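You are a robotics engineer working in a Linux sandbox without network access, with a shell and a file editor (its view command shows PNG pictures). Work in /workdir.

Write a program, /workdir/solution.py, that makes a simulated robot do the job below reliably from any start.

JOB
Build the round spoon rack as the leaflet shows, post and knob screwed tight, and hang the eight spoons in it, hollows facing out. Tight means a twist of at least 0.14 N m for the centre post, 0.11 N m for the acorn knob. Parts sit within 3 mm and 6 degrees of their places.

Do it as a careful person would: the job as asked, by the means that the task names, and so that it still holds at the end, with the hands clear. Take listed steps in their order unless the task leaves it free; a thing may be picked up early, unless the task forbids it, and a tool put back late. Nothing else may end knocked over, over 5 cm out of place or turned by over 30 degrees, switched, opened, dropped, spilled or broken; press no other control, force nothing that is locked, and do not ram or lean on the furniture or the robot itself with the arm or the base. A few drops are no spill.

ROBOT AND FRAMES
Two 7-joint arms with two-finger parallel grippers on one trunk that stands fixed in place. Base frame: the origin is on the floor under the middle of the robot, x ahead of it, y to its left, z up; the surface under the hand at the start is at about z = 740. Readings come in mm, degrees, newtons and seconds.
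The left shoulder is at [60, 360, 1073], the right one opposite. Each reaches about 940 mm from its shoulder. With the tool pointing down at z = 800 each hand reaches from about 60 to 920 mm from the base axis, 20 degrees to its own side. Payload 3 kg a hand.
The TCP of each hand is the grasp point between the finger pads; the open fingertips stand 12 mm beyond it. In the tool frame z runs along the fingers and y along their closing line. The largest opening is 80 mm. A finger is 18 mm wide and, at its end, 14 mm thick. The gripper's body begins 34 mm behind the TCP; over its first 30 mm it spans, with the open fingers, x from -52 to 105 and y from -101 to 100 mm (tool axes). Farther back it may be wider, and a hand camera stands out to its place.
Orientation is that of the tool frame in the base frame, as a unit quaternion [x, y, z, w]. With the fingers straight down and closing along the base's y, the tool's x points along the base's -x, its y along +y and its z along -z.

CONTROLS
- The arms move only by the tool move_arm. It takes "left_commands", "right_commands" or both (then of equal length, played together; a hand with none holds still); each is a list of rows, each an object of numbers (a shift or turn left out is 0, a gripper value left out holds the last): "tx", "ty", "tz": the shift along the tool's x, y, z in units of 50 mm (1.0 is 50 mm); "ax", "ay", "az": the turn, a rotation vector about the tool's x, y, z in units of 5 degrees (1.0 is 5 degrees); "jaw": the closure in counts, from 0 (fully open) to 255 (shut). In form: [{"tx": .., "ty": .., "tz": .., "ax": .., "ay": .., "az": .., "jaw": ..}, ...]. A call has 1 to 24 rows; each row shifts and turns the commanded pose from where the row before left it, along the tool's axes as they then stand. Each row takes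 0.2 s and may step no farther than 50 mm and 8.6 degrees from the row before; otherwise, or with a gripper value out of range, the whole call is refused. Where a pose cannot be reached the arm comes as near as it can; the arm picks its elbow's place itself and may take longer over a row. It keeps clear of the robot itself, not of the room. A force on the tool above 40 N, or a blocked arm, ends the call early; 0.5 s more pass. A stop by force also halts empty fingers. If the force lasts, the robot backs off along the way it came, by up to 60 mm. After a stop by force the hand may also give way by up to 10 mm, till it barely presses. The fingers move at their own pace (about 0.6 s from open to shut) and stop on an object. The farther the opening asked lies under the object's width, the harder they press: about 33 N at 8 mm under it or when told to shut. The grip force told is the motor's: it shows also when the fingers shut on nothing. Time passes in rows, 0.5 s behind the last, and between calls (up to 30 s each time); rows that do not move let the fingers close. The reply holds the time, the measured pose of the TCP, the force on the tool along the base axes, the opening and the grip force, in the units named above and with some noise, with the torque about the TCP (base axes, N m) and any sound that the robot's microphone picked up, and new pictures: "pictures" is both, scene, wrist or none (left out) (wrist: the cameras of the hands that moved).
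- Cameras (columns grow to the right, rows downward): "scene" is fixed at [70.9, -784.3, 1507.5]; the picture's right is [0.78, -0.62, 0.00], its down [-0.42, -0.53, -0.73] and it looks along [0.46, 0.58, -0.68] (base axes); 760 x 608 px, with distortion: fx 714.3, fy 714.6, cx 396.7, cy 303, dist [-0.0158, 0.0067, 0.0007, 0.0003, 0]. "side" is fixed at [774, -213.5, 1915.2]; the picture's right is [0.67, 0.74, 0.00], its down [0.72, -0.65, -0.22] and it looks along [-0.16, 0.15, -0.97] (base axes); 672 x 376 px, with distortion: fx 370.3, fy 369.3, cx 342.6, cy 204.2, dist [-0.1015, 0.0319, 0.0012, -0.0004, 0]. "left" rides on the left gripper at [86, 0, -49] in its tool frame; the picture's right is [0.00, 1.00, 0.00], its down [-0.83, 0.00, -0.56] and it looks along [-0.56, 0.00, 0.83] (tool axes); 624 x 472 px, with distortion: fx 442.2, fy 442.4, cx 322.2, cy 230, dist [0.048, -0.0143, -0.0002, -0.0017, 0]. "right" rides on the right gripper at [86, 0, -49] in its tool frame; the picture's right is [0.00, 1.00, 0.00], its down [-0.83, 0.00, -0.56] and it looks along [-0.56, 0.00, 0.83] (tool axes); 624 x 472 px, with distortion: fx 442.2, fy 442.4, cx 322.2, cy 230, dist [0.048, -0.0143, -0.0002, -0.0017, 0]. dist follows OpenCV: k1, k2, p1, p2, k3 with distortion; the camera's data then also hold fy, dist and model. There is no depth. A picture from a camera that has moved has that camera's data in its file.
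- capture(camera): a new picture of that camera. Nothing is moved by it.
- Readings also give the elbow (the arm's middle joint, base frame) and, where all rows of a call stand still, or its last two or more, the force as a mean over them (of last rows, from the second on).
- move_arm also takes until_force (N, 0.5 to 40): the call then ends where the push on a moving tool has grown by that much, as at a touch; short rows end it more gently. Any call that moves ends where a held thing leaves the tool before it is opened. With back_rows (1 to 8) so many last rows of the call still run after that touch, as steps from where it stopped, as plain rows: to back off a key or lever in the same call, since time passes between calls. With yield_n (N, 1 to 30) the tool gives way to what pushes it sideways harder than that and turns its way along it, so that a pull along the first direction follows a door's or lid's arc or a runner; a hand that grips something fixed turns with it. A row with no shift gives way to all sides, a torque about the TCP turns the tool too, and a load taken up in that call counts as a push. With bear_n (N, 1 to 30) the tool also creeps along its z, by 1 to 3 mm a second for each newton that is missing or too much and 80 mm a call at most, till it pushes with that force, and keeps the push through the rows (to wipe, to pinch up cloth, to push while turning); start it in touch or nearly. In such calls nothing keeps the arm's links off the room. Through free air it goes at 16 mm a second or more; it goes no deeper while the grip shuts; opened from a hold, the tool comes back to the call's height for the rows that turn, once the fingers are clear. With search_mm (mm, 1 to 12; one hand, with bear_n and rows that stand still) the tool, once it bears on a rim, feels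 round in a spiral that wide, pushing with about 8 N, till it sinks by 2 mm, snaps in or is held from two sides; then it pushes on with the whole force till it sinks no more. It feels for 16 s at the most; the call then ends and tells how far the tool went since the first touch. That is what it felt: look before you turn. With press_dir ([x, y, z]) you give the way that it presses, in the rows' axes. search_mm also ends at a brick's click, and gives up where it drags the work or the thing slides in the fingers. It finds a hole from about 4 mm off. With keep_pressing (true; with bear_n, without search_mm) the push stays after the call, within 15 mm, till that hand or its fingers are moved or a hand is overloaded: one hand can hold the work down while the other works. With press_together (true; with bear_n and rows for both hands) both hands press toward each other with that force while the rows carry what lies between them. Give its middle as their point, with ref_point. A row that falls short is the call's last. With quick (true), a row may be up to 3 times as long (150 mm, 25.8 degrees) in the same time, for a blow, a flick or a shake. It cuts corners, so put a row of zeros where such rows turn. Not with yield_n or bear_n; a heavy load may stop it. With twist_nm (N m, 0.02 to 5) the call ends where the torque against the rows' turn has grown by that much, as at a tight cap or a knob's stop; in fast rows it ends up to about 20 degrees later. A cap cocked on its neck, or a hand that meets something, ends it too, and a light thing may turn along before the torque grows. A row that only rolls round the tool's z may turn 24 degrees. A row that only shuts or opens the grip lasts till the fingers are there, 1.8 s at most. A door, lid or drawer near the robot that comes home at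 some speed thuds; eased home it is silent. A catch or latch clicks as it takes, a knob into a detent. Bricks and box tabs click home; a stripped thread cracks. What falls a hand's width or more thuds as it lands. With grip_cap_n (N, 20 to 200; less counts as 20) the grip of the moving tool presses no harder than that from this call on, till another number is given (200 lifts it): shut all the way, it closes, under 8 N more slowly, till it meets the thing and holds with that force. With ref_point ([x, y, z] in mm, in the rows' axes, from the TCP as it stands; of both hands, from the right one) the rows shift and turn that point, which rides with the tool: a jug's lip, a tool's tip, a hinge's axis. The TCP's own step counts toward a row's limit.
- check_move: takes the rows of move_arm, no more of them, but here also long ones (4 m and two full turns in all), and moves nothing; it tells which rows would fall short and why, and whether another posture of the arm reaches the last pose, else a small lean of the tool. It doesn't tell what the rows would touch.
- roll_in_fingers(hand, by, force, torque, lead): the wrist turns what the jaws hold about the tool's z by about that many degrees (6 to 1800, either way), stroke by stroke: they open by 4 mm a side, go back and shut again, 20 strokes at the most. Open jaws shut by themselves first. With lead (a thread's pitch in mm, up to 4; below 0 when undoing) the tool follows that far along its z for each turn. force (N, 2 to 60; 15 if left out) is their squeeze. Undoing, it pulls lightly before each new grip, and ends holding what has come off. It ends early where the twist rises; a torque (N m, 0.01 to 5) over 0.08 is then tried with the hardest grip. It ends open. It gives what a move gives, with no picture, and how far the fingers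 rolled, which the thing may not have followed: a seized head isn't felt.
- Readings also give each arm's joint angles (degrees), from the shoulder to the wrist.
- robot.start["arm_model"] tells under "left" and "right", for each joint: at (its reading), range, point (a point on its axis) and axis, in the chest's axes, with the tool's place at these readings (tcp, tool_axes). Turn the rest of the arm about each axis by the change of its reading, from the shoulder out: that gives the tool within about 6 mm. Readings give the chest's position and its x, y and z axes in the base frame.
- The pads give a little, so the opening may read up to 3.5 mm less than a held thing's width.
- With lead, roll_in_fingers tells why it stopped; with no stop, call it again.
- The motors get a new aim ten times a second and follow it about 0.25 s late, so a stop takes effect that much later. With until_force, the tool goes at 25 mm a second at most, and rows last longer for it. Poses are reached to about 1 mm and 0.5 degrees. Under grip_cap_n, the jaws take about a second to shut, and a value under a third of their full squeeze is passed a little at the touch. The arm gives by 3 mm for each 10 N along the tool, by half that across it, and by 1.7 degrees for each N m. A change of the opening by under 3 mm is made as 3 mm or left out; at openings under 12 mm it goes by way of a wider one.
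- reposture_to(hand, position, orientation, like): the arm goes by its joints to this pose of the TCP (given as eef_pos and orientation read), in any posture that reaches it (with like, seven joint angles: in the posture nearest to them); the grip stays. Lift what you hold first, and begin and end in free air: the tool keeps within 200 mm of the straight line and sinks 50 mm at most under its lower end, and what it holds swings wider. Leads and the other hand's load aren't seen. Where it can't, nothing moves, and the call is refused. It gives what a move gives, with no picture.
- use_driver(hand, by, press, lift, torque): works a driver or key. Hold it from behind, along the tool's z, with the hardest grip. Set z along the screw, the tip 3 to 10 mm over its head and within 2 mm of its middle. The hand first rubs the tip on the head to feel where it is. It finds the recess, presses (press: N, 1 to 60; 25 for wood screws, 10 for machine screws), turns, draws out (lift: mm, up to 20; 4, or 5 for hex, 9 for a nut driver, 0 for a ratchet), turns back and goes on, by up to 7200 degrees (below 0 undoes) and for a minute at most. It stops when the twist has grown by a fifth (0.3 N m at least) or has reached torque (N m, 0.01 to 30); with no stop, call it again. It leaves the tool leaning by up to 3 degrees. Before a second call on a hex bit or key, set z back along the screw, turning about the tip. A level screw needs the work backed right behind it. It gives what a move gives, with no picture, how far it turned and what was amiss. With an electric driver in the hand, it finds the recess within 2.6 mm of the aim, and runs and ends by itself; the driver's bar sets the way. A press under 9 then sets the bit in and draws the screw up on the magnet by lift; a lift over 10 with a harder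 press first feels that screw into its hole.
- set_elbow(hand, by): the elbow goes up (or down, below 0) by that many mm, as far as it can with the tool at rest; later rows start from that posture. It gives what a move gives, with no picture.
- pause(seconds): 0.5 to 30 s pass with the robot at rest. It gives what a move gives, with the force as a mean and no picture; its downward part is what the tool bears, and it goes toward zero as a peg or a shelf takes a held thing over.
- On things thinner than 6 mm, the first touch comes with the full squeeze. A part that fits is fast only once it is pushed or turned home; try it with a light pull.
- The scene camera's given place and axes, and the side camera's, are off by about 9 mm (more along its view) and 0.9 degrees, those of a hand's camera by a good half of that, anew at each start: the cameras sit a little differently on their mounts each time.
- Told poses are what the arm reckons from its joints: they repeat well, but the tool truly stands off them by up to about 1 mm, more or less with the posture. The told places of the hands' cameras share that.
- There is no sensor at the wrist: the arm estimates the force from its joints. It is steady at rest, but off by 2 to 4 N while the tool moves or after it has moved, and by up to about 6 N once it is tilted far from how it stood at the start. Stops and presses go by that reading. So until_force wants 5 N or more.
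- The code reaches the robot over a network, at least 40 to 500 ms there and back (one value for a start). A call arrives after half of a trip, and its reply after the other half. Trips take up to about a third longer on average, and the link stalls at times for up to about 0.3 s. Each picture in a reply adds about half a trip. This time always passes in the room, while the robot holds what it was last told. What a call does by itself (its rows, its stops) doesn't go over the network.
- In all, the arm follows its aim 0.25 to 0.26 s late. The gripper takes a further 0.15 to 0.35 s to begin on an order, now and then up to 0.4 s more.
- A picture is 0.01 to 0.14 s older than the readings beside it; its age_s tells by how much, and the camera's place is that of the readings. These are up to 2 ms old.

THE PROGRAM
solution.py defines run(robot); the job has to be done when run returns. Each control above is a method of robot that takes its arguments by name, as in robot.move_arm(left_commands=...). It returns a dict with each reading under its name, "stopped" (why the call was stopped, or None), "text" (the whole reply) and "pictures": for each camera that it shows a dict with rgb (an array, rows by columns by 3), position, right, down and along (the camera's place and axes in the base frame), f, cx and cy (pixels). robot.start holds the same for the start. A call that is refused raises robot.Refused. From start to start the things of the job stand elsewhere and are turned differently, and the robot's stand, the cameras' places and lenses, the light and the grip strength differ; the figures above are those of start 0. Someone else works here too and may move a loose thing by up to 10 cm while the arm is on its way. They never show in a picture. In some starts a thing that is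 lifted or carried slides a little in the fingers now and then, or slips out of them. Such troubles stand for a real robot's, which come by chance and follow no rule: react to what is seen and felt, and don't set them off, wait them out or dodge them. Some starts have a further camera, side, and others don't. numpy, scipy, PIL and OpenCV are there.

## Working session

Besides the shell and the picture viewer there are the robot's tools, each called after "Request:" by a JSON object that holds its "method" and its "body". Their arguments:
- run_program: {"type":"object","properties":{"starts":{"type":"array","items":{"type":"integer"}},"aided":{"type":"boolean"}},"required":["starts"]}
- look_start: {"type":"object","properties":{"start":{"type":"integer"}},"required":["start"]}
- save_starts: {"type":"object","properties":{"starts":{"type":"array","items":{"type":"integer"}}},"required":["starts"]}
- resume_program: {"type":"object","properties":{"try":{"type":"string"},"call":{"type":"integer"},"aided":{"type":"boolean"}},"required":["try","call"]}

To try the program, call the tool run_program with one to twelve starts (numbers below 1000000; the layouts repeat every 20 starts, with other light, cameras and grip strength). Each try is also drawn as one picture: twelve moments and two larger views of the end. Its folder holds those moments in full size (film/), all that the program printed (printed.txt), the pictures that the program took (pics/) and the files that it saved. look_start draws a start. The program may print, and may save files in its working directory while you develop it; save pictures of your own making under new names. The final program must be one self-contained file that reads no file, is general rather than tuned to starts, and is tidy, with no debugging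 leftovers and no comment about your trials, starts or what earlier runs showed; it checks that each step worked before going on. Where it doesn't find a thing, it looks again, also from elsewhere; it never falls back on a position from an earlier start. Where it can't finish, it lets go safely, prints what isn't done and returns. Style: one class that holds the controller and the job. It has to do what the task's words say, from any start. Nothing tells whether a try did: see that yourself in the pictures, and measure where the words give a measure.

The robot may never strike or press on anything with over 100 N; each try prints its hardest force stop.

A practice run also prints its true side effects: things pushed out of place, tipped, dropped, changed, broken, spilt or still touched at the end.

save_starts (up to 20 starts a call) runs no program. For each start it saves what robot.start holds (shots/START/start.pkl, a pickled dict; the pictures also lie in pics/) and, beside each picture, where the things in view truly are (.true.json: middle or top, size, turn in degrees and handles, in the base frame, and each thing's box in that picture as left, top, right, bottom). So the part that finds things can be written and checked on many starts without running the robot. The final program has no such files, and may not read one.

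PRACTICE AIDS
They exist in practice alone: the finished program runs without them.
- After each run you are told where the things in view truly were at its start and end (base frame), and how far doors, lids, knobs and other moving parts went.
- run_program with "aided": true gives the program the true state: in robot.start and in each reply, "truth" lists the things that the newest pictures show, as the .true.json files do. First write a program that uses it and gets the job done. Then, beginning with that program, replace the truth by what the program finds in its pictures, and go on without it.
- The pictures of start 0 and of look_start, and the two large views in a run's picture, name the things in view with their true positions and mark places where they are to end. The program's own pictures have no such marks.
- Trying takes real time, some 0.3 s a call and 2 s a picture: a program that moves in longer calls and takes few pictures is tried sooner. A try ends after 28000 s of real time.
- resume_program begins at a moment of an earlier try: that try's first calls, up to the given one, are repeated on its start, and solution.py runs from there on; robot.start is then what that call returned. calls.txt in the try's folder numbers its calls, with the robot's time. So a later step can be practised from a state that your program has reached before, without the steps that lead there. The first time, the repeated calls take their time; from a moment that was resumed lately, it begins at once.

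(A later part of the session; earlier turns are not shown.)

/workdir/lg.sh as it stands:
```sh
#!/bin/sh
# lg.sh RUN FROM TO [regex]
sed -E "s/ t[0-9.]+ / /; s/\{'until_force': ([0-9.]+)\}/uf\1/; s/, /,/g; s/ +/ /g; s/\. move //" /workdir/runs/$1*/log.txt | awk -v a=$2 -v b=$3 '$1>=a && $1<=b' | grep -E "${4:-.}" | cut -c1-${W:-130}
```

View /workdir/v/a.png

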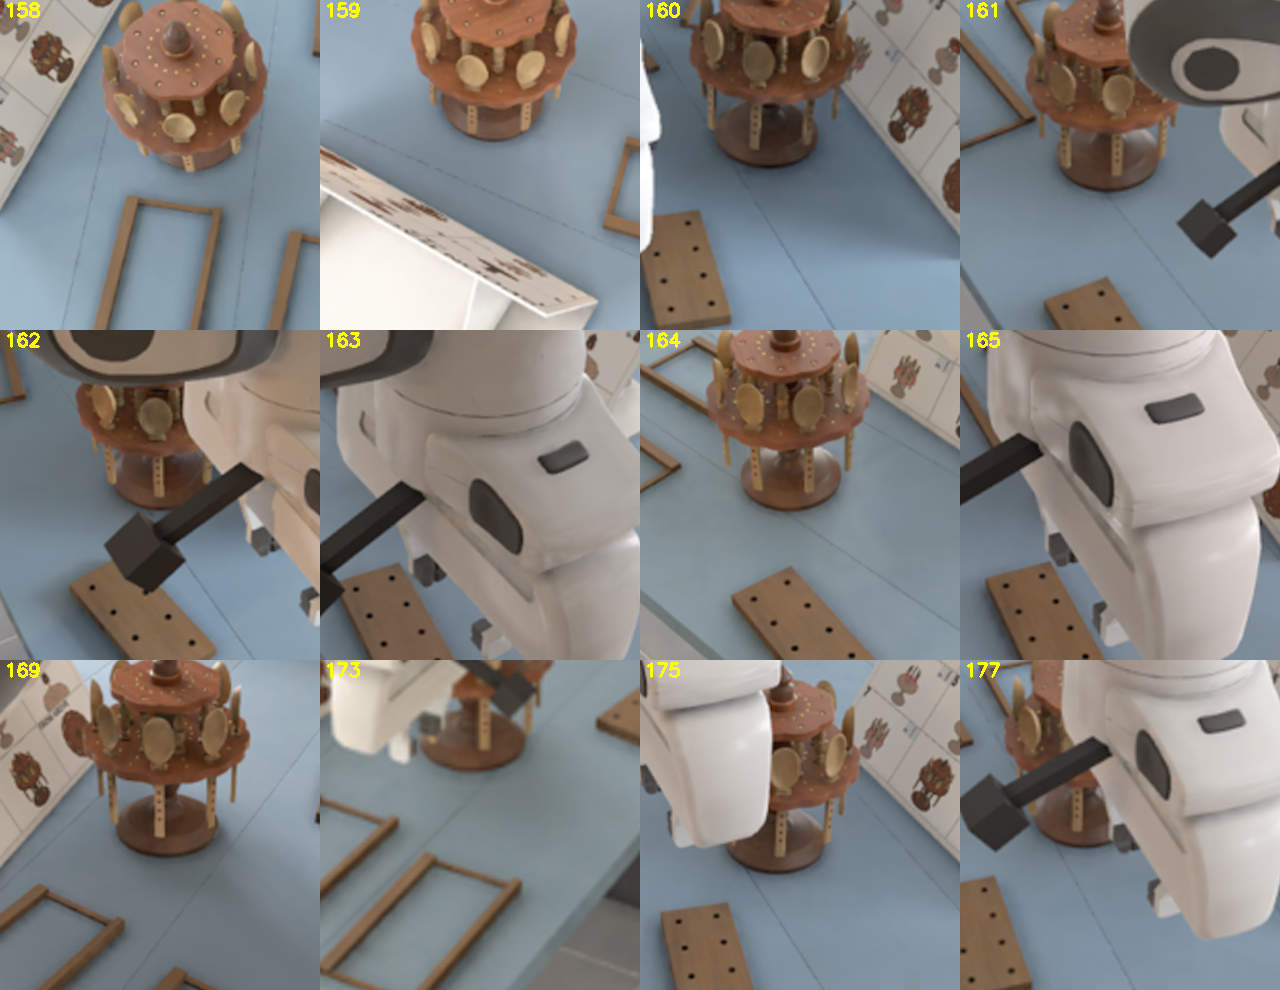

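```bash
cd /workdir && W=170 ./lg.sh 053_start177 1117 1200 | cut -c1-170 | head -120
```

```text
1117 l [330.1,559.8,1150.3] F[-1.9,-1.3,0.5] Tz0.02 w22.1 q[-18,-42,-14,144,-10,78,-26] 
1117 ! grasp OutOfReach the left hand finds no way to [520. 87. 760.]
1117 < pick = False
1117 > draw_out spoon
1117 > bring_near spoon (([449.9,85.6,757.5],<x151.9 z[57.3,0.8,0.0]>))
1117 > grasp left spoon ([449.9,85.6,757.5],<x151.9 z[57.3,0.8,0.0]>) (70,11) 0
1118 l [330.1,559.8,1150.2] F[-1.9,-1.2,0.6] Tz0.01 w22.1 q[-18,-42,-14,144,-10,78,-26] 
1118 ! grasp OutOfReach the left hand finds no way to [520. 87. 760.]
1118 > grasp right spoon ([449.9,85.6,757.5],<x151.9 z[57.3,0.8,0.0]>) (70,11) 0
1119 r [330.2,-559.8,1149.7] F[0.4,0.5,0.7] Tz0.07 w22.3 q[-21,-42,-12,144,-8,77,-28] 
1119 ! grasp OutOfReach the right hand finds no way to [520. 87. 760.]
1119 > grasp left spoon ([449.9,85.6,757.5],<x151.9 z[57.3,0.8,0.0]>) (15,11) 0
1120 l [330.1,559.8,1150.3] F[-1.9,-1.3,0.5] Tz0.01 w22.1 q[-18,-42,-14,144,-10,78,-26] 
1121 . repo l [525.5,458.1,1050.2] F[-3.2,-2.8,1.1] Tz-0.32 w22.1 q[-7,-14,9,146,-73,54,-18] 
1122 . repo l [541.8,269.1,938.6] F[-1.1,-1.7,0.5] Tz-0.06 w22.1 q[1,0,18,148,-104,41,-14] 
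1123 . repo l [409.9,98.6,823.1] F[-2.3,-1.8,-0.5] Tz0.12 w22.1 q[5,14,31,149,-136,29,-10] 
1125 l [427.3,97.6,800.9] F[-2.0,-0.9,-0.5] Tz0.04 w22.1 q[5,20,29,146,-139,32,-10] 
1125 > home_in left [0.0,0.0,0.0] [462.8,89.4,760.0] <x10.8 z[37.0,-8.6,-42.9]> (14,6)
1126 l [463.1,89.5,774.6] F[-2.1,-2.8,3.2] Tz0.22 w22.1 q[5,28,27,139,-141,33,-12] uf14 
1127 l [462.7,89.4,774.5] F[-3.7,-2.3,1.4] Tz0.24 w22.1 q[5,28,27,139,-141,33,-12] uf14 STOP stopped in row 3 (left hand): the force on the tool changed by as much as was
1127 ! home_in Trouble the left hand met something on its way down
1127 ! grasp Trouble the left hand met something on its way down
1127 ! bring_near Trouble the left hand met something on its way down
1127 ! draw_out Trouble the left hand met something on its way down
1127 ! fetch Trouble the left hand met something on its way down
1127 ! hang_spoon Trouble the left hand met something on its way down
1127 > back_off
1128 l [463.3,90.0,844.1] F[-1.1,-2.3,0.2] Tz0.05 w22.1 q[4,15,27,142,-133,24,-17] 
1128 < attempt = False
1128 wall 3055 cpu 190 {'reposture_to': 700,'capture': 180,'move_arm': 1788}
1128 > attempt review
1128 > review
1128 > count_spoons
1128 > find_rack
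1129 . repo l [573.2,330.3,1027.9] F[-1.6,-3.5,-0.6] Tz-0.02 w22.1 q[-7,-11,13,146,-97,28,-32] 
1130 . repo l [477.1,553.3,1129.7] F[-1.9,-2.6,0.4] Tz-0.2 w22.1 q[-14,-26,0,145,-53,52,-30] 
1131 . repo l [330.1,559.7,1150.6] F[-1.7,1.1,-0.2] Tz0.05 w22.1 q[-21,-42,-12,144,-8,77,-28] 
1132 . repo r [463.3,-360.5,1148.6] F[0.9,-0.2,0.7] Tz0.03 w22.3 q[1,-24,-1,131,0,80,1] 
1133 . repo r [446.6,-77.4,1116.0] F[2.1,0.3,-0.2] Tz0.13 w22.3 q[21,-6,11,117,9,82,30] 
1134 < find_rack = view1134
1135 . repo r [532.7,-78.7,1136.5] F[0.6,0.3,-0.6] Tz0.02 w22.3 q[23,20,2,81,14,110,27] 
1136 spoons 1.00 1.00 1.00 0.00 1.00 1.00 1.00 1.00
1136 < attempt = True
1136 wall 3074 cpu 190 {'reposture_to': 717,'capture': 181,'move_arm': 1788}
1136 > attempt hang_spoon
1136 > hang_spoon
1136 > fetch spoon
1136 > pick spoon
1136 > grasp left spoon ([447.8,89.2,757.5],<x152.0 z[57.3,0.9,0.0]>)
1137 . repo r [502.0,-381.6,1181.7] F[-0.1,1.0,0.6] Tz-0.07 w22.3 q[1,-11,-5,112,3,94,-1] 
1138 . repo r [329.2,-560.6,1150.4] F[1.9,-0.7,-1.1] Tz-0.11 w22.3 q[-20,-42,-13,144,-9,77,-28] 
1139 l [330.1,560.4,1150.0] F[-1.4,-2.6,0.3] Tz0.05 w22.1 q[-21,-42,-12,144,-8,77,-28] 
1139 ! grasp OutOfReach the left hand finds no way to [518. 90. 760.]
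1139 < pick = False
1139 > draw_out spoon
1139 > bring_near spoon (([447.8,89.2,757.5],<x152.0 z[57.3,0.9,0.0]>))
1139 > grasp left spoon ([447.8,89.2,757.5],<x152.0 z[57.3,0.9,0.0]>) (70,11) 0
1140 l [330.1,560.4,1150.0] F[-1.5,-2.5,0.3] Tz0.05 w22.1 q[-21,-42,-12,144,-8,77,-28] 
1140 ! grasp OutOfReach the left hand finds no way to [518. 90. 760.]
1140 > grasp right spoon ([447.8,89.2,757.5],<x152.0 z[57.3,0.9,0.0]>) (70,11) 0
1141 r [329.8,-560.3,1150.3] F[1.7,-0.7,-0.3] Tz0.02 w22.3 q[-20,-42,-13,144,-9,77,-28] 
1141 ! grasp OutOfReach the right hand finds no way to [518. 90. 760.]
1141 > grasp left spoon ([447.8,89.2,757.5],<x152.0 z[57.3,0.9,0.0]>) (15,11) 0
1142 l [330.1,560.4,1150.0] F[-1.5,-2.6,0.2] Tz0.04 w22.1 q[-21,-42,-12,144,-8,77,-28] 
1143 . repo l [524.5,457.2,1050.0] F[-2.0,-2.6,-0.8] Tz-0.21 w22.1 q[-6,-15,7,147,-73,52,-18] 
1144 . repo l [539.8,265.9,942.4] F[-2.7,-2.0,-0.3] Tz-0.16 w22.1 q[2,-1,16,148,-105,40,-13] 
1145 . repo l [407.6,101.7,823.9] F[-3.6,-1.6,-0.5] Tz0.03 w22.1 q[11,12,25,150,-137,28,-8] 
1147 l [428.1,97.9,801.6] F[-4.5,-1.4,-0.5] Tz0.0 w22.1 q[10,19,24,146,-139,30,-8] 
1147 > home_in left [0.0,0.0,0.0] [463.7,89.5,760.0] <x11.1 z[37.0,-8.4,-42.9]> (14,6)
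1148 l [463.1,89.8,774.6] F[-3.9,-1.3,2.6] Tz0.09 w22.1 q[10,27,22,138,-142,31,-10] uf14 
1149 l [463.3,89.8,774.5] F[-2.2,-0.2,1.1] Tz-0.07 w22.1 q[10,27,22,138,-141,32,-10] uf14 STOP stopped in row 3 (left hand): the force on the tool changed by as much as w
1149 ! home_in Trouble the left hand met something on its way down
1149 ! grasp Trouble the left hand met something on its way down
1149 ! bring_near Trouble the left hand met something on its way down
1149 ! draw_out Trouble the left hand met something on its way down
1149 ! fetch Trouble the left hand met something on its way down
1149 ! hang_spoon Trouble the left hand met something on its way down
1149 > back_off
1150 l [463.3,90.1,843.8] F[-1.2,-3.8,-0.2] Tz0.2 w22.1 q[10,15,22,142,-133,23,-16] 
1150 < attempt = False
1150 wall 3102 cpu 192 {'reposture_to': 726,'capture': 182,'move_arm': 1804}
1150 > attempt review
1150 > review
1150 > count_spoons
1150 > find_rack
1151 . repo l [573.3,322.3,1001.3] F[-2.5,-2.4,0.8] Tz-0.17 w22.1 q[0,-7,9,145,-102,34,-26] 
1152 . repo l [490.3,544.4,1127.7] F[-0.1,-1.7,0.8] Tz-0.11 w22.1 q[-12,-28,-2,149,-70,44,-36] 
1153 . repo l [330.8,559.8,1150.1] F[-0.9,-1.7,-1.3] Tz0.03 w22.1 q[-20,-42,-12,144,-9,77,-28] 
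1154 . repo r [463.1,-362.8,1151.4] F[-1.0,0.8,-0.2] Tz0.17 w22.3 q[0,-24,0,131,0,80,1] 
1155 . repo r [447.3,-78.5,1116.1] F[1.5,-0.7,1.0] Tz-0.05 w22.3 q[19,-6,14,117,9,82,30] 
1156 < find_rack = view1156
1157 . repo r [534.0,-78.6,1136.6] F[0.4,0.5,0.0] Tz-0.04 w22.3 q[16,20,11,81,12,110,28] 
1158 spoons 1.00 1.00 1.00 0.00 1.00 1.00 1.00 1.00
1158 < attempt = True
1158 wall 3119 cpu 193 {'reposture_to': 741,'capture': 184,'move_arm': 1804}
1158 > attempt hang_spoon
1158 > hang_spoon
1158 > fetch spoon
1158 > pick spoon
1158 > grasp left spoon ([448.7,89.2,757.5],<x152.3 z[57.3,1.2,0.0]>)
1159 . repo r [505.3,-376.5,1179.9] F[1.3,0.2,0.1] Tz0.08 w22.3 q[0,-11,-2,112,2,94,0] 
1160 . repo r [329.6,-559.6,1150.5] F[0.9,1.1,0.3] Tz0.13 w22.3 q[-21,-42,-12,144,-8,77,-28] 
1161 l [330.2,559.7,1150.2] F[-1.3,-0.4,0.5] Tz0.11 w22.1 q[-20,-42,-12,144,-9,77,-28] 
1161 ! grasp OutOfReach the left hand finds no way to [519. 91. 760.]
1161 < pick = False
1161 > draw_out spoon
1161 > bring_near spoon (([448.7,89.2,757.5],<x152.3 z[57.3,1.2,0.0]>))
1161 > grasp left spoon ([448.7,89.2,757.5],<x152.3 z[57.3,1.2,0.0]>) (70,11) 0
1162 l [330.2,559.7,1150.1] F[-1.4,-0.3,0.6] Tz0.11 w22.1 q[-20,-42,-12,144,-9,77,-28] 
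1162 ! grasp OutOfReach the left hand finds no way to [519. 91. 760.]
1162 > grasp right spoon ([448.7,89.2,757.5],<x152.3 z[57.3,1.2,0.0]>) (70,11) 0
1163 r [330.0,-560.2,1150.4] F[0.6,0.7,-0.3] Tz0.19 w22.3 q[-21,-42,-12,144,-8,77,-28] 
1163 ! grasp OutOfReach the right hand finds no way to [519. 91. 760.]
1163 > grasp left spoon ([448.7,89.2,757.5],<x152.3 z[57.3,1.2,0.0]>) (15,11) 0
1164 l [330.1,559.8,1150.2] F[-1.3,-0.4,0.5] Tz0.11 w22.1 q[-20,-42,-12,144,-9,77,-28] 
1164 ! grasp OutOfReach the left hand finds no way to [464. 90. 760.]
1164 > grasp right spoon ([448.7,89.2,757.5],<x152.3 z[57.3,1.2,0.0]>) (15,11) 0
1165 r [330.0,-560.2,1150.4] F[0.5,0.8,-0.2] Tz0.19 w22.3 q[-21,-42,-12,144,-8,77,-28] 
1165 ! grasp OutOfReach the right hand finds no way to [464. 90. 760.]
1165 > grasp left spoon ([448.7,89.2,757.5],<x152.3 z[57.3,1.2,0.0]>) (128,36) 0
```

```bash
cd /workdir && cat src/50_hands.py
```

```text
    # ------------------------------------------------------------ taking, passing and setting down

    def close_on(self, hand, shape, pose, along, width, spare=1.5):
        """Shuts the jaws on a part, which they centre and square between them, and checks that they hold it."""
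        found = self.jaws(hand, 0)
        if self.now["stopped"] or not width - 7 < found < width + spare:
            self.jaws(hand, max(found, width) + 14)
            raise Trouble(f"the {hand} hand missed the {shape.name}")
        inside = relative(self.pose(hand), pose)
        pivot, axes = placed(along * Z, inside) * [1, 0, 1], inside[1]
        _, broadside, endwise = (axes * axes[1]).T
        across = unit(broadside if shape is SPOON else max(endwise, Y - endwise, key=length))
        axes = turn(np.cross(across, Y), np.degrees(1)) @ axes
        inside = pivot - along * axes[:, 2], axes
        self.held[hand] = Record(shape=shape, pose=inside, taken=inside, pivot=pivot, width=found, rest=pose,
                                 bumped=False)

    def let_go(self, hand, lift, spare=14):
        self.held[hand], width = None, self.held[hand].width
        self.jaws(hand, width + spare)
        self.shift(hand, lift * Z, step=15)

    def grips(self, shape, pose, leans, skews):
        """The ways (cost, tool axes) to set the hand over a part on the table."""
        if not is_upright(pose):
            rolls = (0, 12, -12) if shape is SPOON and placed(shape.lower[0] * Z, pose)[2] > TABLE + 10 else (0,)
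            return [(abs(lean) / 6 + abs(roll) / 5, turn(toward(heading), roll) @ facing(heading, lean))
                    for heading, lean, roll in product(bearing(pose) + skews, leans, rolls)]
        leans = (0, 10, -10, 20, -20, 28) if shape is SPINDLE else (0,)
        return [(abs(heading) / 90 + abs(lean) / 3, facing(heading, lean))
                for heading in wrapped(bearing(pose) + np.arange(22.5, 360, 45)) for lean in leans]

    def obstruction(self, pose, hold, skew):
        """The share of the place for the open fingers beside a lying part that other things take up."""
        point, out = placed(hold[0] * Z, pose), opening_for(hold[1], skew) / 2
        if is_upright(pose) or point[2] > TABLE + 16.5:
            return 0.0
        tips = brick((-8, -4, 0, 4, 8), np.outer((-1, 1), out + np.arange(1, 14, 3)).ravel(), (0,))
        tips = placed(tips, (point, turn(Z, bearing(pose) + skew)))
        return np.mean((on_ground(self.room, tips) == 0) & (tips[:, 0] > self.table_edge() + 15))

    def grasp(self, hand, shape, pose, hold=None, skew=0):
        """Takes a loose part and lifts it: to use it, or by the given hold (place on its axis, width) to move it.

        A part that is taken a little askew turns as the jaws shut. A standing post or knob is centred both ways.
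        """
        def way_in(pose, axes):
            """The point that is gripped and the way back from it."""
            point = placed(along * Z, pose)
            if upright:
                return point, Z
            fingertips = max(TABLE, point[2] - shape.radius) + 1.5 + np.abs(axes[2]) @ (9, 0, 12)
            return np.r_[point[:2], max(point[2] + 2.5, fingertips)], -axes[:, 2]

        def promising(axes):
            """Whether the grip has not failed twice, and the fingers get to it without touching the rack."""
            point, back = way_in(pose, axes)
            failures = sum(length((spot - point)[:2]) < 8 and abs(across @ axes[:, 1]) > 0.96
                           for spot, across in self.failed_grips)
            out = opening_for(width, skew) / 2 + 7
            fingers = placed(brick((0,), (-out, out), range(3, -90, -10)), (point, axes))
            return failures < 2 and all(distance_to(solid, fingers).min() > 10 for solid in self.solids(but=self.loose))

        upright, askew = is_upright(pose), skew % 90 != 0
        along, width = hold or (shape.upper if upright else shape.lower)
        hover = shape.height - along + 55 if upright else 85
        swings = range(0, 91, 15) if shape.name in THREADS and upright and not hold else (0,)
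        grips = self.grips(shape, pose, *((MOVING_LEANS, [skew, skew + 180]) if hold else (PASSING_LEANS, [0])))
        grips = [(cost, axes) for cost, axes in grips if promising(axes)]
        if not grips:
            raise OutOfReach(f"the {shape.name} cannot be gripped there")
        self.park(OTHER[hand])
        self.jaws(hand, opening_for(width, skew))
        options = [(cost, [(point + way * back, axes) for way in (hover, hover / 2)] +
                    [(point, turn(Z, swing) @ axes) for swing in swings])
                   for cost, axes in grips for point, back in [way_in(pose, axes)]]
        axes = grips[self.reach(hand, options)][1]
        match = match_nearby(shape, pose, self.look(hand))
        if not convincing(shape, match):
            self.failed_grips.append((placed(along * Z, pose), axes[:, 1]))
            self.shift(hand, 60 * way_in(pose, axes)[1])
            self.search(shape, hand, placed(shape.middle, pose))
            raise Trouble(f"the {shape.name} is not where it was")
        self.loose[shape.name] = [match.pose if other is pose else other for other in self.loose[shape.name]]
        pose, axes = match.pose, turn(Z, wrapped(bearing(match.pose) - bearing(pose), 45)) @ axes
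        if shape.mark is NAIL:
            axes = turn(np.cross(Z, pose[1][:, 2]), np.degrees(1)) @ axes
        point, back = way_in(pose, axes)
        self.failed_grips.append((point, axes[:, 1]))
        self.move(hand, point + (hover - 30) * back, axes, step=20)
        self.move(hand, self.home_in(hand, np.zeros(3), point, axes, (14, 6)), step=5, rest=1, until_force=10)
        if askew:
            pose = nudged(pose, np.r_[0 * Z, skew * Z], (point, np.eye(3)))
        self.close_on(hand, shape, pose, along, width, 14 if askew else 1.5)
        self.failed_grips.pop()
        if swings[-1]:
            centred, self.held[hand] = chained(self.pose(hand), self.held[hand].pose), None
            self.jaws(hand, width + 18)
            self.roll(hand, -swings[-1])
            self.close_on(hand, shape, centred, along, width)
        self.loose[shape.name] = [other for other in self.loose[shape.name] if other is not match.pose]
        self.shift(hand, 30 * back, step=10)
        self.shift(hand, (75 if upright and shape is SPINDLE else 35) * back, step=25)

    def tool_for(self, hand, target, heading):
        """The tool pose, as near the heading as the part allows, that holds it upright at the target."""
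        held = self.held[hand]
        wanted = heading_of((target[1].T @ facing(heading) @ held.pose[1])[:, 0])
        axes = target[1] @ turn(Z, held.shape.step * np.round(wanted / held.shape.step)) @ held.pose[1].T
        return target[0] - axes @ held.pose[0], axes

    def room_at(self, points):
        """How far the bare table extends around each of the points."""
        return np.min([on_ground(self.room, points)] +
                      [distance_to(solid, points * [1, 1, 0] + solid.centre[2] * Z) for solid in self.solids()], 0)

    def free_spots(self, radius, near, hands):
        """Well spread places (cost, spot) on the bare table with that much room, and with room for the hands."""
        places = GROUND[::6, ::6].reshape(-1, 3)
        places = places[self.room_at(places) > radius]
        cramp = np.zeros(len(places))
        for solid in self.solids():
            cramp = np.maximum(cramp, (125 - distance_to(solid, places + 80 * Z)) * (solid.centre[2] > TABLE + 30))
        for axis, _ in filter(None, (self.rack, self.home, *self.loose["foot"])):
            cramp += np.maximum(0, HAND_ROOM + 35 - length((places - axis)[:, :2]))
        for hand in hands:
            cramp += np.maximum(0, length((places - self.arm[hand].point[1])[:, :2]) - EASY_REACH)
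        cost = length((places - near)[:, :2]) / 150 + cramp / 12
        spots = []
        while np.isfinite(cost).any() and len(spots) < 50:
            spots.append((cost.min(), places[cost.argmin()]))
            cost[length(places - spots[-1][1]) < 40] = np.inf
        return spots

    def put_down(self, hand, near, rests):
        """Lays the held part in one of the ways (cost, height, axes) on a free spot where it can be taken up again.

        A part that touches down early at two spots has turned in the fingers; it is let go where it touches.
        """
        held, upright = self.held[hand], is_upright(rests[0][1:])
        shape = held.shape
        taker, (along, _) = (RIGHT, shape.upper) if upright else (LEFT, shape.lower)
        options, poses = [], []
        for (remoteness, spot), (cost, height, axes) in product(
                self.free_spots(max(shape.radius + 15, 48), near, {hand, taker}), rests):
            pose = np.r_[(spot - axes @ (shape.height / 2 * Z))[:2], height], axes
            if (room := self.room_at(placed(np.outer((0, 0.25, 0.75, 1), shape.height * Z), pose)).min()) > 20:
                tool = axes @ held.pose[1].T
                down = pose[0] - tool @ held.pose[0]
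                poses.append(pose)
                options.append((cost + remoteness + 40 / room, [(down + 70 * Z, tool), (down, tool)]))
        if not options:
            raise Trouble("the table has no free spot")
        retakes = [(0, [(placed(along * Z, pose) + rise * Z, facing(0 if upright else bearing(pose)))
                        for rise in (85, 10)]) for pose in poses]
        costs = {number: cost for cost, number, _ in self.rate(taker, retakes, but=(OTHER[taker],), tries=4)}
        options = [(cost + costs.get(number, 30), way) for number, (cost, way) in enumerate(options)]
        number = self.reach(hand, options)
        down = options[number][1][1][0] + (0 if upright else 4.5) * Z
        self.move(hand, down + 22 * Z, step=20)
        early = self.lower(hand, down, 6) > 8
        if early and not held.bumped:
            held.bumped = True
            self.room = np.minimum(self.room, length(GROUND - placed(shape.middle, poses[number])))
            self.shift(hand, 50 * Z, step=15)
            return self.put_down(hand, near, rests)
        self.loose[shape.name].insert(0, poses[number])
        self.let_go(hand, shape.height + 10 if upright else 60, spare=20)
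        if early:
            self.stale = True
            raise Trouble(f"the {shape.name} met the table sooner than it should")

    def set_down(self, hand):
        """Sets the held part on the table: as it lay, or upright, or at a slant if it is too slim to stand."""
        held, level = self.held[hand], (0 * Z, np.eye(3))
        place, axes = held.rest
        near = np.array([self.table_edge() + 110, -100, TABLE])
        headings = range(-135, 181, 45)
        if not is_upright(held.rest):
            height = min(place[2], TABLE + max(11, held.shape.lower[1] / 2 + 2))
            self.put_down(hand, np.array([480, 60, TABLE]), [
                (abs(heading + 30) / 60, height, turn(Z, heading - heading_of(axes[:, 2])) @ axes)
                for heading in range(-120, 61, 30)])
        elif held.shape.shade == "pale":
            tip = held.pose[0]
            slant = np.degrees(np.arccos(min(1, 52 / length(tip))) - np.arctan2(tip[0], tip[2]))
            self.put_down(hand, near, [(0, TABLE + 2, facing(heading, slant) @ held.pose[1]) for heading in headings])
            self.stale = True
        else:
            self.put_down(hand, near, [(abs(heading) / 90, TABLE, self.tool_for(hand, level, heading)[1] @ held.pose[1])
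                                       for heading in headings])

    def empty_hands(self, but=None):
        for hand in HANDS:
            if self.held[hand] and self.held[hand].shape is not but:
                self.set_down(hand)

    def bring_near(self, shape, poses, limit=0.1):
        """Moves one of these parts to a free spot, and tells whether a grip with so little obstruction was in reach."""
        ways = [(self.obstruction(pose, hold, skew), pose, hold, skew)
                for pose in poses for hold, skew in holds_of(shape, pose)]
        for (obstruction, pose, hold, skew), hand in product(sorted(ways, key=lambda way: round(way[0], 1)), HANDS):
            if obstruction <= limit:
                with suppress(OutOfReach):
                    self.grasp(hand, shape, pose, hold, skew)
            if self.held[hand]:
                self.set_down(hand)
                return True
        return False

    def draw_out(self, shape):
        """Brings a part into reach, with the rack set aside meanwhile if that is in the way."""
        poses = self.loose[shape.name]
        if not self.bring_near(shape, poses):
            with suppress(OutOfReach):
                self.set_rack_aside(placed(shape.height / 2 * Z, poses[0]))
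            self.bring_near(shape, poses, limit=1)
            self.put_rack_back()

    def present(self, heights):
        """Holds the left hand's part upright, well over the table, for the right one; gives the fingers' heading."""
        held = self.held[LEFT]
        edge, options, takes = self.table_edge(), [], []
        spots = product((70, 140, 210, 280), (0, 100, 200, 300), heights)
        for (inward, y, z), heading, tilt in product(spots, (-130, -105, -80), (0, 12)):
            axes = turn(Z, heading_of((facing(heading, -90) @ held.pose[1])[:, 0])) @ held.pose[1].T
            place, axes = np.array([edge + inward, y, z]), turn(toward(heading - 90), tilt) @ axes
            cost = (z - heights[0]) / 30 + max(0, 210 - inward) / 25 + y / 150 + tilt / 6
            options.append((cost, [(place, axes), (place - 90 * axes[:, 2], axes)]))
            takes.append((heading, self.takes(held.shape, heading, chained((place, axes), held.pose), 80)))
        best = self.rate(LEFT, options, but=(RIGHT,), tries=5)[:80]
        ways = [(cost, takes[number][1][0][1]) for cost, number, _ in best]
        pairs = [best[rank] for _, rank, _ in (self.rate(RIGHT, ways, but=(LEFT,), tries=5) if best else [])]
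        for some in (pairs[:6], pairs[6:24]):
            rated = [(cost + taking[0], number, posture) for cost, number, posture in some
                     for taking in self.rate(RIGHT, takes[number][1], beside=posture)[:1] if taking[0] < 16]
            for _, number, posture in sorted(rated, key=lambda pair: pair[0])[:4]:
                if self.travel(LEFT, posture, options[number][1][0]):
                    return takes[number][0]
        raise OutOfReach(f"the left hand cannot hold the {held.shape.name} out")

    def table_edge(self):
        return GROUND[self.room > 30][:, 0].min() - 30

    def takes(self, shape, heading, pose, hover=50):
        """The right hand's ways (cost, poses) to take a part from above that the left one points toward the heading."""
        along = max(shape.upper[0], shape.lower[0] + 27)
        point, up = placed(along * Z + RIM * X * (shape is SPOON), pose), pose[1][:, 2]
        backs = [(0, pose[1][:, 0])] if shape is SPOON else [
            (abs(swing) / 20, unit(np.cross(np.cross(up, toward(heading + swing)), up)))
            for swing in (0, 25, -25, 50, -50)]
        return [(cost, [(point + (shape.height - along + hover) * up, axes), (point, axes)])
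                for cost, back in backs for axes in [np.array([back, np.cross(back, up), -up]).T]]

    def meet(self):
        """Brings the right hand over the left one's part, higher up if it has to; gives the pose that takes it."""
        held = self.held[LEFT]
        for heights in TABLE + np.array([[175, 220], [260, 300]]):
            with suppress(OutOfReach):
                heading = self.present(heights)
                if held.shape is SPOON:
                    self.see_slide()
                options = self.takes(held.shape, heading, chained(self.pose(LEFT), held.pose))
                return options[self.reach(RIGHT, options)][1][1]
        raise OutOfReach(f"the hands find no place to pass the {held.shape.name}")

    def hand_over(self):
        """Passes a part that the left hand took lying to the right hand, upright."""
        held, shape = self.held[LEFT], self.held[LEFT].shape
        self.park(RIGHT)
        self.jaws(RIGHT, shape.upper[1] + 20)
        try:
            point, axes = self.meet()
            pose = chained(self.pose(LEFT), held.pose)
            self.move(RIGHT, point - (shape.height - shape.upper[0] + 20) * axes[:, 2], step=20)
            self.home_in(RIGHT, np.zeros(3), point, axes, (10, 0))
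            self.close_on(RIGHT, shape, pose, (point - pose[0]) @ pose[1][:, 2], shape.upper[1])
        except Trouble:
            if length(self.pose(RIGHT)[0] - self.pose(LEFT)[0]) < 110:
                self.shift(RIGHT, -70 * self.aim[RIGHT][1][:, 2], step=15)
            self.park(RIGHT)
            self.empty_hands()
            self.stale = True
            raise
        self.held[LEFT] = None
        self.jaws(LEFT, held.width + 22)
        self.shift(LEFT, -90 * self.aim[LEFT][1][:, 2], step=25)
        self.park(LEFT)

    def loose_parts(self, shape):
        """The poses of the loose parts of a kind, in the order in which they are best taken."""
        if self.stale or not self.loose[shape.name]:
            self.search(shape, RIGHT, anywhere=True)
        return sorted(self.loose[shape.name], key=lambda pose: -pose[0][0] if is_upright(pose) else pose[0][1] - 2000)

    def pick(self, shape):
        """Takes a part of a kind, an upright one with the right hand; tells whether one was in reach."""
        for pose in self.loose_parts(shape):
            if is_upright(pose) or self.obstruction(pose, shape.lower, 0) <= 0.1:
                with suppress(OutOfReach):
                    self.grasp(RIGHT if is_upright(pose) else LEFT, shape, pose)
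                    return True
        return False

    def fetch(self, shape):
        """Gets a part upright into the right hand, however it rests."""
        self.empty_hands(but=shape)
        if not any(self.held.values()) and not self.pick(shape):
            self.draw_out(shape)
            if not self.pick(shape):
                raise OutOfReach(f"no hand can get at the {shape.name}")
        if self.held[LEFT]:
            self.hand_over()

    def upend(self, shape):
        """Sees to it that the post or the knob stands on the table."""
        if self.holds(shape) or not is_upright(self.loose_parts(shape)[0]):
            self.fetch(shape)
            self.set_down(RIGHT)
```

```bash
cd /workdir && W=150 ./lg.sh 053_start177 1165 1260 | grep -v '^[0-9]* \. repo' | cut -c1-150 | head -90; ls runs/053_start177 | head -20
```

```text
1165 r [330.0,-560.2,1150.4] F[0.5,0.8,-0.2] Tz0.19 w22.3 q[-21,-42,-12,144,-8,77,-28] 
1165 ! grasp OutOfReach the right hand finds no way to [464. 90. 760.]
1165 > grasp left spoon ([448.7,89.2,757.5],<x152.3 z[57.3,1.2,0.0]>) (128,36) 0
1166 l [330.1,559.8,1150.2] F[-1.2,-0.5,0.5] Tz0.1 w54.1 q[-20,-42,-12,144,-9,77,-28] 
1170 l [577.4,100.1,813.2] F[-1.1,-1.8,-0.3] Tz0.09 w54.1 q[12,29,13,124,11,23,14] 
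1170 > home_in left [0.0,0.0,0.0] [577.2,88.2,758.8] <x-178.8 z[0.2,-11.9,-56.0]> (14,6)
1171 l [577.5,88.4,772.9] F[-0.1,-2.8,1.0] Tz-0.02 w54.1 q[14,35,13,122,11,19,15] uf14 
1172 l [577.6,88.4,770.0] F[0.1,-2.0,3.4] Tz-0.04 w54.1 q[14,35,12,121,11,19,15] uf14 STOP stopped in row 3 (left hand): the force on the tool changed
1172 ! home_in Trouble the left hand met something on its way down
1172 ! grasp Trouble the left hand met something on its way down
1172 ! bring_near Trouble the left hand met something on its way down
1172 ! draw_out Trouble the left hand met something on its way down
1172 ! fetch Trouble the left hand met something on its way down
1172 ! hang_spoon Trouble the left hand met something on its way down
1172 > back_off
1173 l [577.8,88.3,839.9] F[-0.7,-2.2,-1.2] Tz0.1 w54.1 q[14,26,13,124,11,26,16] 
1173 < attempt = False
1173 wall 3149 cpu 197 {'reposture_to': 749,'capture': 185,'move_arm': 1820}
1173 > attempt empty_hands
1173 < attempt = True
1173 wall 3149 cpu 197 {'reposture_to': 749,'capture': 185,'move_arm': 1820}
1173 > attempt review
1173 > review
1173 > count_spoons
1173 > find_rack
1178 < find_rack = view1178
1180 spoons 1.00 1.00 1.00 0.00 1.00 1.00 1.00 1.00
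1180 < attempt = True
1180 wall 3161 cpu 197 {'reposture_to': 759,'capture': 186,'move_arm': 1820}
1180 > attempt hang_spoon
1180 > hang_spoon
1180 > fetch spoon
1180 > pick spoon
1180 < pick = False
1180 > draw_out spoon
1180 > bring_near spoon (([449.3,85.6,752.8],<x122.2 z[57.3,1.2,1.6]>))
1180 > grasp left spoon ([449.3,85.6,752.8],<x122.2 z[57.3,1.2,1.6]>) (70,11) 42
1183 l [329.9,559.9,1149.9] F[-0.8,-2.0,1.2] Tz0.0 w40.0 q[-21,-42,-12,144,-9,77,-28] 
1187 l [528.1,97.8,813.9] F[-0.6,-1.5,-1.9] Tz0.06 w40.0 q[14,26,13,126,14,35,-123] 
1187 > home_in left [0.0,0.0,0.0] [518.2,89.5,760.0] <x43.1 z[-10.1,-9.5,-55.6]> (14,6)
1188 l [518.6,89.6,774.0] F[-0.4,-0.8,-0.3] Tz0.08 w40.0 q[15,31,13,125,13,30,-122] uf14 
1189 l [517.6,89.8,765.8] F[-1.6,-1.8,0.7] Tz0.08 w40.0 q[15,32,13,125,13,29,-123] uf14 
1189 < home_in = [518.3,89.0,760.0]
1190 l [518.3,88.3,760.1] F[-1.1,-3.3,0.3] Tz-0.05 w40.0 q[15,33,13,125,13,28,-122] uf10 
1190 > close_on left spoon ([467.1,41.6,757.5],<x-165.7 z[41.8,39.2,0.0]>) 70 11 14
1191 l [518.3,88.4,760.1] F[-1.1,-3.3,0.4] Tz-0.05 w10.1 q[15,33,13,125,13,28,-122] 
1192 l [523.0,94.0,788.8] F[-1.4,-1.5,-1.6] Tz0.02 w10.1 q[14,29,13,126,13,32,-122] 
1193 l [529.5,99.9,822.9] F[-1.2,-2.3,-2.7] Tz0.03 w10.1 q[13,25,14,126,13,36,-122] 
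1193 > set_down left
1193 > put_down left [480.0,60.0,740.0] ((1.50,751.00,<x31.1 z[-28.7,-49.6,0.0]>),(1.00,751.00,<x61.1 z[-0.0,-57.3,0.0]>),(0.50,751.00,<x91.1 z[28.7,-
1195 l [553.2,419.6,780.0] F[0.4,-0.2,-1.2] Tz-0.02 w10.1 q[-19,28,10,127,0,38,-159] 
1195 > lower left [552.5,419.7,758.1] 6
1196 l [552.8,420.3,755.0] F[-0.2,-2.4,1.5] Tz0.0 w10.1 q[-19,32,10,126,0,36,-159] uf6 
1197 l [552.8,420.3,755.2] F[-0.2,-2.4,1.4] Tz0.0 w10.1 q[-19,32,10,126,0,36,-159] 
1197 < lower = -2.90
1197 > let_go left 60 spare=20
1198 l [552.8,420.3,755.2] F[-0.2,-2.4,1.5] Tz0.0 w30.1 q[-19,32,10,126,0,36,-159] 
1199 l [552.4,419.9,815.0] F[-1.0,-1.6,-2.1] Tz-0.07 w30.1 q[-20,23,12,128,1,42,-159] 
1199 < bring_near = True
1199 > pick spoon
1199 > grasp left spoon ([492.5,385.0,751.0],<x-178.9 z[49.6,28.7,0.0]>)
1200 l [552.5,419.7,814.8] F[-1.5,-1.9,-2.1] Tz-0.05 w22.1 q[-20,23,12,128,1,42,-160] 
1203 l [558.0,420.7,809.0] F[-2.9,-1.9,0.1] Tz-0.04 w22.1 q[-12,21,5,136,-4,23,27] 
1203 > home_in left [0.0,0.0,0.0] [558.6,420.8,753.5] <x-148.9 z[0.0,0.0,-57.3]> (14,6)
1204 l [558.6,420.9,767.6] F[-1.3,-0.5,0.7] Tz0.04 w22.1 q[-11,28,4,135,-5,18,27] uf14 
1205 l [558.4,421.0,759.9] F[0.4,-1.8,-0.3] Tz0.07 w22.1 q[-11,29,3,134,-5,17,27] uf14 
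1205 < home_in = [558.7,420.5,753.5]
1206 l [558.6,421.0,753.9] F[0.5,-1.7,-0.7] Tz0.04 w22.1 q[-11,30,3,134,-5,16,28] uf10 
1206 > close_on left spoon ([498.7,384.7,742.7],<x-148.9 z[49.0,29.5,2.7]>) 70 11 1.50
1207 l [558.5,421.0,753.9] F[0.4,-1.7,-0.8] Tz0.05 w9.9 q[-11,30,3,134,-5,16,27] 
1208 l [558.6,420.9,783.8] F[-0.9,-3.4,-1.1] Tz0.01 w9.9 q[-11,25,4,136,-4,20,27] 
1209 l [558.4,420.6,818.0] F[-1.6,-2.3,0.0] Tz0.03 w9.9 q[-12,20,4,136,-3,24,26] 
1209 < pick = True
1209 > hand_over
1210 r [330.2,-560.2,1150.1] F[0.7,1.9,0.6] Tz0.03 w56.1 q[-21,-42,-12,144,-8,77,-28] 
1210 > meet
1210 > present [915.0,960.0]
1212 < present = -130
1212 > see_slide
1213 > see_load left view1213
1213 < see_load = {pose=([431.0,93.9,845.4],<x49.6 z[0.7,-1.4,57.3]>) marks=2 outline=0.92 worth=1.00}
1215 < meet = ([434.2,95.9,978.9],<x49.9 z[-0.0,0.1,-57.3]>)
1216 r [434.1,95.3,1021.2] F[1.8,0.9,2.5] Tz0.12 w56.1 q[28,11,24,114,-5,57,-176] 
1216 > home_in right [0.0,0.0,0.0] [434.2,95.9,978.9] <x49.9 z[-0.0,0.1,-57.3]> (10,0)
1217 r [434.4,95.7,988.8] F[0.1,2.0,2.1] Tz0.23 w56.1 q[28,13,24,116,-7,52,-175] uf14 
1218 r [433.7,96.1,979.3] F[-0.1,2.3,2.9] Tz0.3 w56.1 q[28,14,24,116,-7,51,-174] uf14 
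1218 < home_in = [434.4,95.8,978.9]
1218 > close_on right spoon ([432.6,94.8,845.1],<x49.8 z[0.1,-0.3,57.3]>) 133.81 36
1219 r [433.9,95.7,978.8] F[1.6,0.0,2.6] Tz0.09 w34.3 q[28,14,24,116,-7,51,-174] 
1220 l [438.0,100.2,915.1] F[1.8,0.1,-1.8] Tz-0.45 w32.0 q[1,31,9,121,59,98,-154] 
calls.txt
ck0.pkl
ck1035.pkl
ck1074.pkl
ck1114.pkl
ck1128.pkl
ck1136.pkl
ck1150.pkl
ck1158.pkl
ck1173.pkl
ck1180.pkl
ck1234.pkl
ck1248.pkl
ck151.pkl
ck178.pkl
ck247.pkl
ck273.pkl
ck303.pkl
ck332.pkl
ck358.pkl
```

```bash
cd /workdir && cat src/00_head.py src/30_motion.py
```

```text
"""Builds the round spoon rack with two arms and hangs its eight spoons."""
from contextlib import suppress
from itertools import product
from types import SimpleNamespace as Record

import cv2
import numpy as np
from scipy import ndimage
from scipy.spatial import cKDTree
from scipy.spatial.distance import cdist
from scipy.spatial.transform import Rotation

# Lengths are in mm, angles in degrees, forces in N. A pose is a pair: position, matrix of axes.
X, Y, Z = np.eye(3)
LEFT, RIGHT = HANDS = "left", "right"
OTHER = {LEFT: RIGHT, RIGHT: LEFT}
TABLE = 740.0
WORKSPACE, EXTENT, CELL = np.array([580.0, -30.0, TABLE]), (380, 770), 2

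# The hand camera in the tool frame, and the lean of the tool at which it looks straight down.
LENS = np.array([86.0, 0.0, -49.0])
PLUMB = 34.2
STIFFNESS = 1.7
JOINT_COST = np.array([3, 3, 2, 2, 1, 1, 0.5])
# How far from its limits each joint should stay, and how far the elbow may swing out.
JOINT_MARGIN = np.array([25, 25, 25, 10, 25, 25, 25])
ELBOW_SWING = 65.0
# How far over the table from its shoulder a hand gets with ease.
EASY_REACH = 720.0
LOAD_PLAY = [1, 0.7, 1.5, 1, 3, 2]


class Trouble(Exception):
    """A step did not work."""


class OutOfReach(Trouble):
    """A hand cannot get to where it is needed."""


class RackBuilder:
    """The controller of both arms and the job."""

    def __init__(self, robot):
        self.robot = robot
        self.now = robot.start
        self.arm = {hand: read_arm(robot.start, hand) for hand in HANDS}
        self.aim = {hand: self.pose(hand) for hand in HANDS}
        self.mount = {hand: np.zeros(6) for hand in HANDS}
        self.table = {}
        self.held = {hand: None for hand in HANDS}
        self.loose = {shape.name: [] for shape in KINDS}
        self.built = []
        self.rack = None
        self.home = None
        self.leaflet = []
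        self.room = None
        self.failed_grips = []
        self.stale = False
        self.calibrated = False
        self.driven = {}
        self.tight = []
        self.spun = 0.0
        self.random = np.random.default_rng(0)

    # ------------------------------------------------------------ readings and plain moves

    def pose(self, hand):
        return np.array(self.now[hand + "_eef_pos"]), Rotation.from_quat(self.now[hand + "_orientation"]).as_matrix()

    def posture(self, hand):
        return np.array(self.now[hand + "_joint angles"])

    def width(self, hand):
        return self.now[hand + "_width"]

    def force(self, hand):
        return np.array(self.now[hand + "_contact_force"])

    def send(self, hand, rows, **options):
        """Plays rows on one hand and tells whether they ran to their end."""
        for first in range(0, len(rows), 24):
            self.now = self.robot.move_arm(**{hand + "_commands": rows[first:first + 24]}, **options)
            if self.now["stopped"]:
                break
        return not self.now["stopped"]

    def move(self, hand, position=None, axes=None, step=45.0, rest=0, **options):
        """Moves the tool in a straight line, step mm a row, and tells whether it got through."""
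        start, start_axes = self.aim[hand]
        position = start if position is None else np.array(position, float)
        axes = start_axes if axes is None else axes
        swing = Rotation.from_matrix(start_axes.T @ axes).as_rotvec(degrees=True)
        count = max(1, int(np.ceil(max(length(position - start) / step, length(swing) / 8))))
        way = (position - start) @ start_axes
        steps = [np.r_[way @ turn(swing, row / count), swing] / count for row in range(count)]
        through = self.send(hand, rows_of(steps) + [{}] * rest, **options)
        self.keep_aim(hand, position, axes)
        self.check_hold(hand)
        return through

    def check_hold(self, hand):
        held = self.held[hand]
        if held and self.width(hand) < held.width - 5:
            self.held[hand], self.stale = None, True
            raise Trouble(f"the {held.shape.name} slipped out of the {hand} hand")

    def keep_aim(self, hand, position, axes):
        """Takes the pose as the commanded one, but the measured pose if the hand did not get there."""
        true_position, true_axes = self.pose(hand)
        askew = np.degrees(Rotation.from_matrix(axes.T @ true_axes).magnitude())
        missed = self.now["stopped"] or length(true_position - position) > 16 or askew > 3
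        self.aim[hand] = (true_position, true_axes) if missed else (position, axes)

    def shift(self, hand, offset, **options):
        return self.move(hand, self.aim[hand][0] + offset, **options)

    def roll(self, hand, degrees, step=20.0, lead=0.0):
        """Turns the tool about its fingers, clockwise when they point down; it advances by lead in each turn."""
        position, axes = self.aim[hand]
        count, advance = int(np.ceil(abs(degrees) / step)), lead * degrees / 360
        through = self.send(hand, rows_of([np.r_[advance * Z, degrees * Z] / count] * count))
        self.keep_aim(hand, position + advance * axes[:, 2], axes @ turn(Z, degrees))
        if not through:
            raise Trouble(f"the {hand} hand was stopped while it turned")

    def home_in(self, hand, point, target, axes, heights):
        """Brings a point of the tool frame down over the target, working off what the joints' friction leaves.

        Gives the position to command for the point to be at the target.
        """
        aim = target - axes @ point
        for height in heights:
            if not self.move(hand, aim + height * Z, axes, step=5, rest=1, until_force=14):
                raise Trouble(f"the {hand} hand met something on its way down")
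            aim = aim + np.clip(target - placed(point, self.pose(hand)), -1.5, 1.5) * [1, 1, 0]
        return aim

    def lower(self, hand, goal, force):
        """Pushes down to the goal till it meets the force twice at one height, and eases off.

        Gives the way that is left.
        """
        height = np.inf
        for _ in range(5):
            through = self.move(hand, goal - force / STIFFNESS * Z, step=5, until_force=force)
            height, before = self.pose(hand)[0][2], height
            if through or before - height < 0.8 or height < goal[2] + 1:
                break
        self.move(hand, np.r_[goal[:2], height])
        return self.pose(hand)[0][2] - goal[2]

    def jaws(self, hand, width):
        if not self.send(hand, [{"jaw": float(np.clip(255 * (1 - width / 80), 0, 255))}]):
            self.aim[hand] = self.pose(hand)
        return self.width(hand)

    # ------------------------------------------------------------ ways through the room

    def solids(self, but=()):
        """What stands on the table, but for the named kinds of loose parts and the rack."""
        things = [(shape, pose) for shape in KINDS if shape.name not in but for pose in self.loose[shape.name]]
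        if "rack" not in but:
            things += [(shape, chained(self.rack, pose)) for shape, pose in self.built]
        return self.leaflet + [solid for shape, pose in things for solid in solids_of(shape, pose)]

    def carried(self, hand, opening=None):
        """Balls in the tool frame that cover the fingers and what they hold."""
        out = (self.width(hand) if opening is None else opening) / 2 + 7
        fingers = [(0, side * out, z, 9) for side in (-1, 1) for z in (3, -14, -30)]
        return fingers + (balls_of(self.held[hand].shape, self.held[hand].pose) if self.held[hand] else [])

    def clearance(self, hand, postures, extra=(), but=(), beside=None):
        """The least gap in each posture to the table, the things on it, the trunk and the other arm.

        beside is the other arm's posture if it is not the present one.
        """
        centres, radii = body_balls(self.arm[hand], postures, extra)
        gaps = np.minimum(centres[..., 2] - TABLE, distance_to(drum([-30, 0], 190, 0, 1800), centres))
        low = centres[..., 2] - radii < TABLE + 330
        for solid in self.solids(but):
            gaps[low] = np.minimum(gaps[low], distance_to(solid, centres[low]))
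        other = OTHER[hand]
        if other not in but:
            beside = self.posture(other) if beside is None else beside
            (others,), other_radii = body_balls(self.arm[other], beside[None], self.carried(other) if extra else ())
            apart = cdist(centres.reshape(-1, 3), others) - other_radii
            gaps = np.minimum(gaps, apart.min(1).reshape(gaps.shape))
        return (gaps - radii).min(1)

    def rate(self, hand, options, but=(), tries=10, beside=None):
        """Ranks options (cost, poses) by how well the arm can pass through their poses in straight lines.

        The fingers and their load have to be clear only at the first pose. Gives (cost, number of the
        option, first posture) for each option that is in reach and clear.
        """
        arm, here, tries = self.arm[hand], self.posture(hand), max(tries, 60 // len(options))
        count = len(options) * tries
        seeds = arm.at + self.random.normal(size=(count, 7)) * [30, 20, 40, 20, 50, 25, 0]
        seeds[:, 6] = self.random.uniform(arm.low[6], arm.high[6], count)
        seeds[::tries] = here
        postures = np.clip(seeds, arm.low, arm.high)
        cost = np.repeat([float(option[0]) for option in options], tries)
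        for leg in range(len(options[0][1])):
            positions, axes = (np.repeat([option[1][leg][part] for option in options], tries, 0) for part in (0, 1))
            postures, miss = solve_postures(arm, positions, axes, postures, *((12,) if leg else (40, 0.5)))
            if not leg:
                first = postures
                cost += np.abs(first - here) @ JOINT_COST / 200 + (first[:, 2] / 45) ** 2
            room = (np.minimum(postures - arm.low, arm.high - postures) / JOINT_MARGIN).min(1)
            gap = self.clearance(hand, postures, () if leg else self.carried(hand), but, beside)
            cost += 6 * np.maximum(0, 1 - room) ** 2 + np.maximum(0, 30 - gap) ** 2 / (300 if leg else 100)
            cost[(miss > 1) | (room < 0.2) | (gap < 2) | (np.abs(first[:, 2]) > ELBOW_SWING)] = np.inf
        best = cost.reshape(-1, tries).argmin(1) + tries * np.arange(len(options))
        return sorted(((cost[i], i // tries, first[i]) for i in best if np.isfinite(cost[i])), key=lambda r: r[0])

    def reach(self, hand, options, but=()):
        """Takes the hand to the first pose of the best option, whose number it gives."""
        for _ in range(2):
            for _, number, posture in self.rate(hand, options, but)[:4]:
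                if self.travel(hand, posture, options[number][1][0]):
                    return number
        raise OutOfReach(f"the {hand} hand finds no way to {np.round(options[0][1][-1][0])}")

    def route(self, hand, goal):
        """Postures between which the joints can go straight from here to the goal, or None."""
        arm, here = self.arm[hand], self.posture(hand)
        carried = self.carried(hand)
        ends = np.minimum(25, self.clearance(hand, np.array([here, goal]), carried) - 2)

        def clear(a, b):
            way = np.linspace(a, b, int(np.abs(b - a).max() / 3) + 3)
            tcp = tool_poses(arm, np.r_[[here, goal], way])[0]
            gone = length(tcp[2:, None] - tcp[:2])
            return np.all(self.clearance(hand, way, carried) >= np.minimum(25, (ends + gone / 8).min(1)))

        def span(*stops):
            return length(np.diff([here, *stops, goal], axis=0) * JOINT_COST).sum()

        if clear(here, goal):
            return [goal]
        count = 150
        around = here + (goal - here) * self.random.choice([0, 0.25, 0.5, 0.75, 1], (count, 1))
        positions, axes = tool_poses(arm, around)
        detours = self.random.uniform([-1, -0.6, 0], [0.3, 0.6, 1.2], (count, 3))
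        positions += detours * self.random.uniform(40, 300, (count, 1))
        around[:, 2] += self.random.normal(0, 12, count)
        stops = solve_postures(arm, positions, axes, around, 12)[0]
        stops = np.clip(stops, arm.low + 6, arm.high - 6)
        stops = sorted(stops[self.clearance(hand, stops, carried) > 30], key=span)[:70]
        early, late = [], []
        for stop in stops:
            before, after = clear(here, stop), clear(stop, goal)
            if before and after:
                return [stop, goal]
            early += [stop] * bool(before)
            late += [stop] * bool(after)
        for a, b in sorted(product(early, late), key=lambda pair: span(*pair))[:150]:
            if clear(a, b):
                return [a, b, goal]
        return None

    def travel(self, hand, goal, pose):
        """Goes to a posture and its pose by a clear route, and tells whether it got there."""
        arm, stops = self.arm[hand], self.route(hand, goal)
        if stops is None:
            return False
        while stops:
            here = self.posture(hand)
            positions, axes = tool_poses(arm, np.linspace(here, stops[0], 9))
            bulge = length(positions - np.linspace(positions[0], positions[-1], 9)).max()
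            if bulge < 60 and positions[:, 2].min() > min(positions[[0, -1], 2]) - 30:
                position, orientation = pose if len(stops) == 1 else (positions[-1], axes[-1])
                try:
                    self.now = self.robot.reposture_to(
                        hand=hand, position=np.array(position, float).tolist(), like=stops[0].tolist(),
                        orientation=Rotation.from_matrix(orientation).as_quat().tolist())
                except self.robot.Refused:
                    if np.abs(stops[0] - here).max() < 20:
                        return False
                else:
                    self.keep_aim(hand, position, orientation)
                    self.check_hold(hand)
                    if self.now["stopped"]:
                        return False
                    stops.pop(0)
                    continue
            stops.insert(0, (here + stops[0]) / 2)
        return True

    def park(self, hand):
        place = np.array([330, 560 if hand == LEFT else -560, 1150.0])
        if length(self.pose(hand)[0] - place) > 20:
            self.reach(hand, [(0, [(place, facing(0))])])
```

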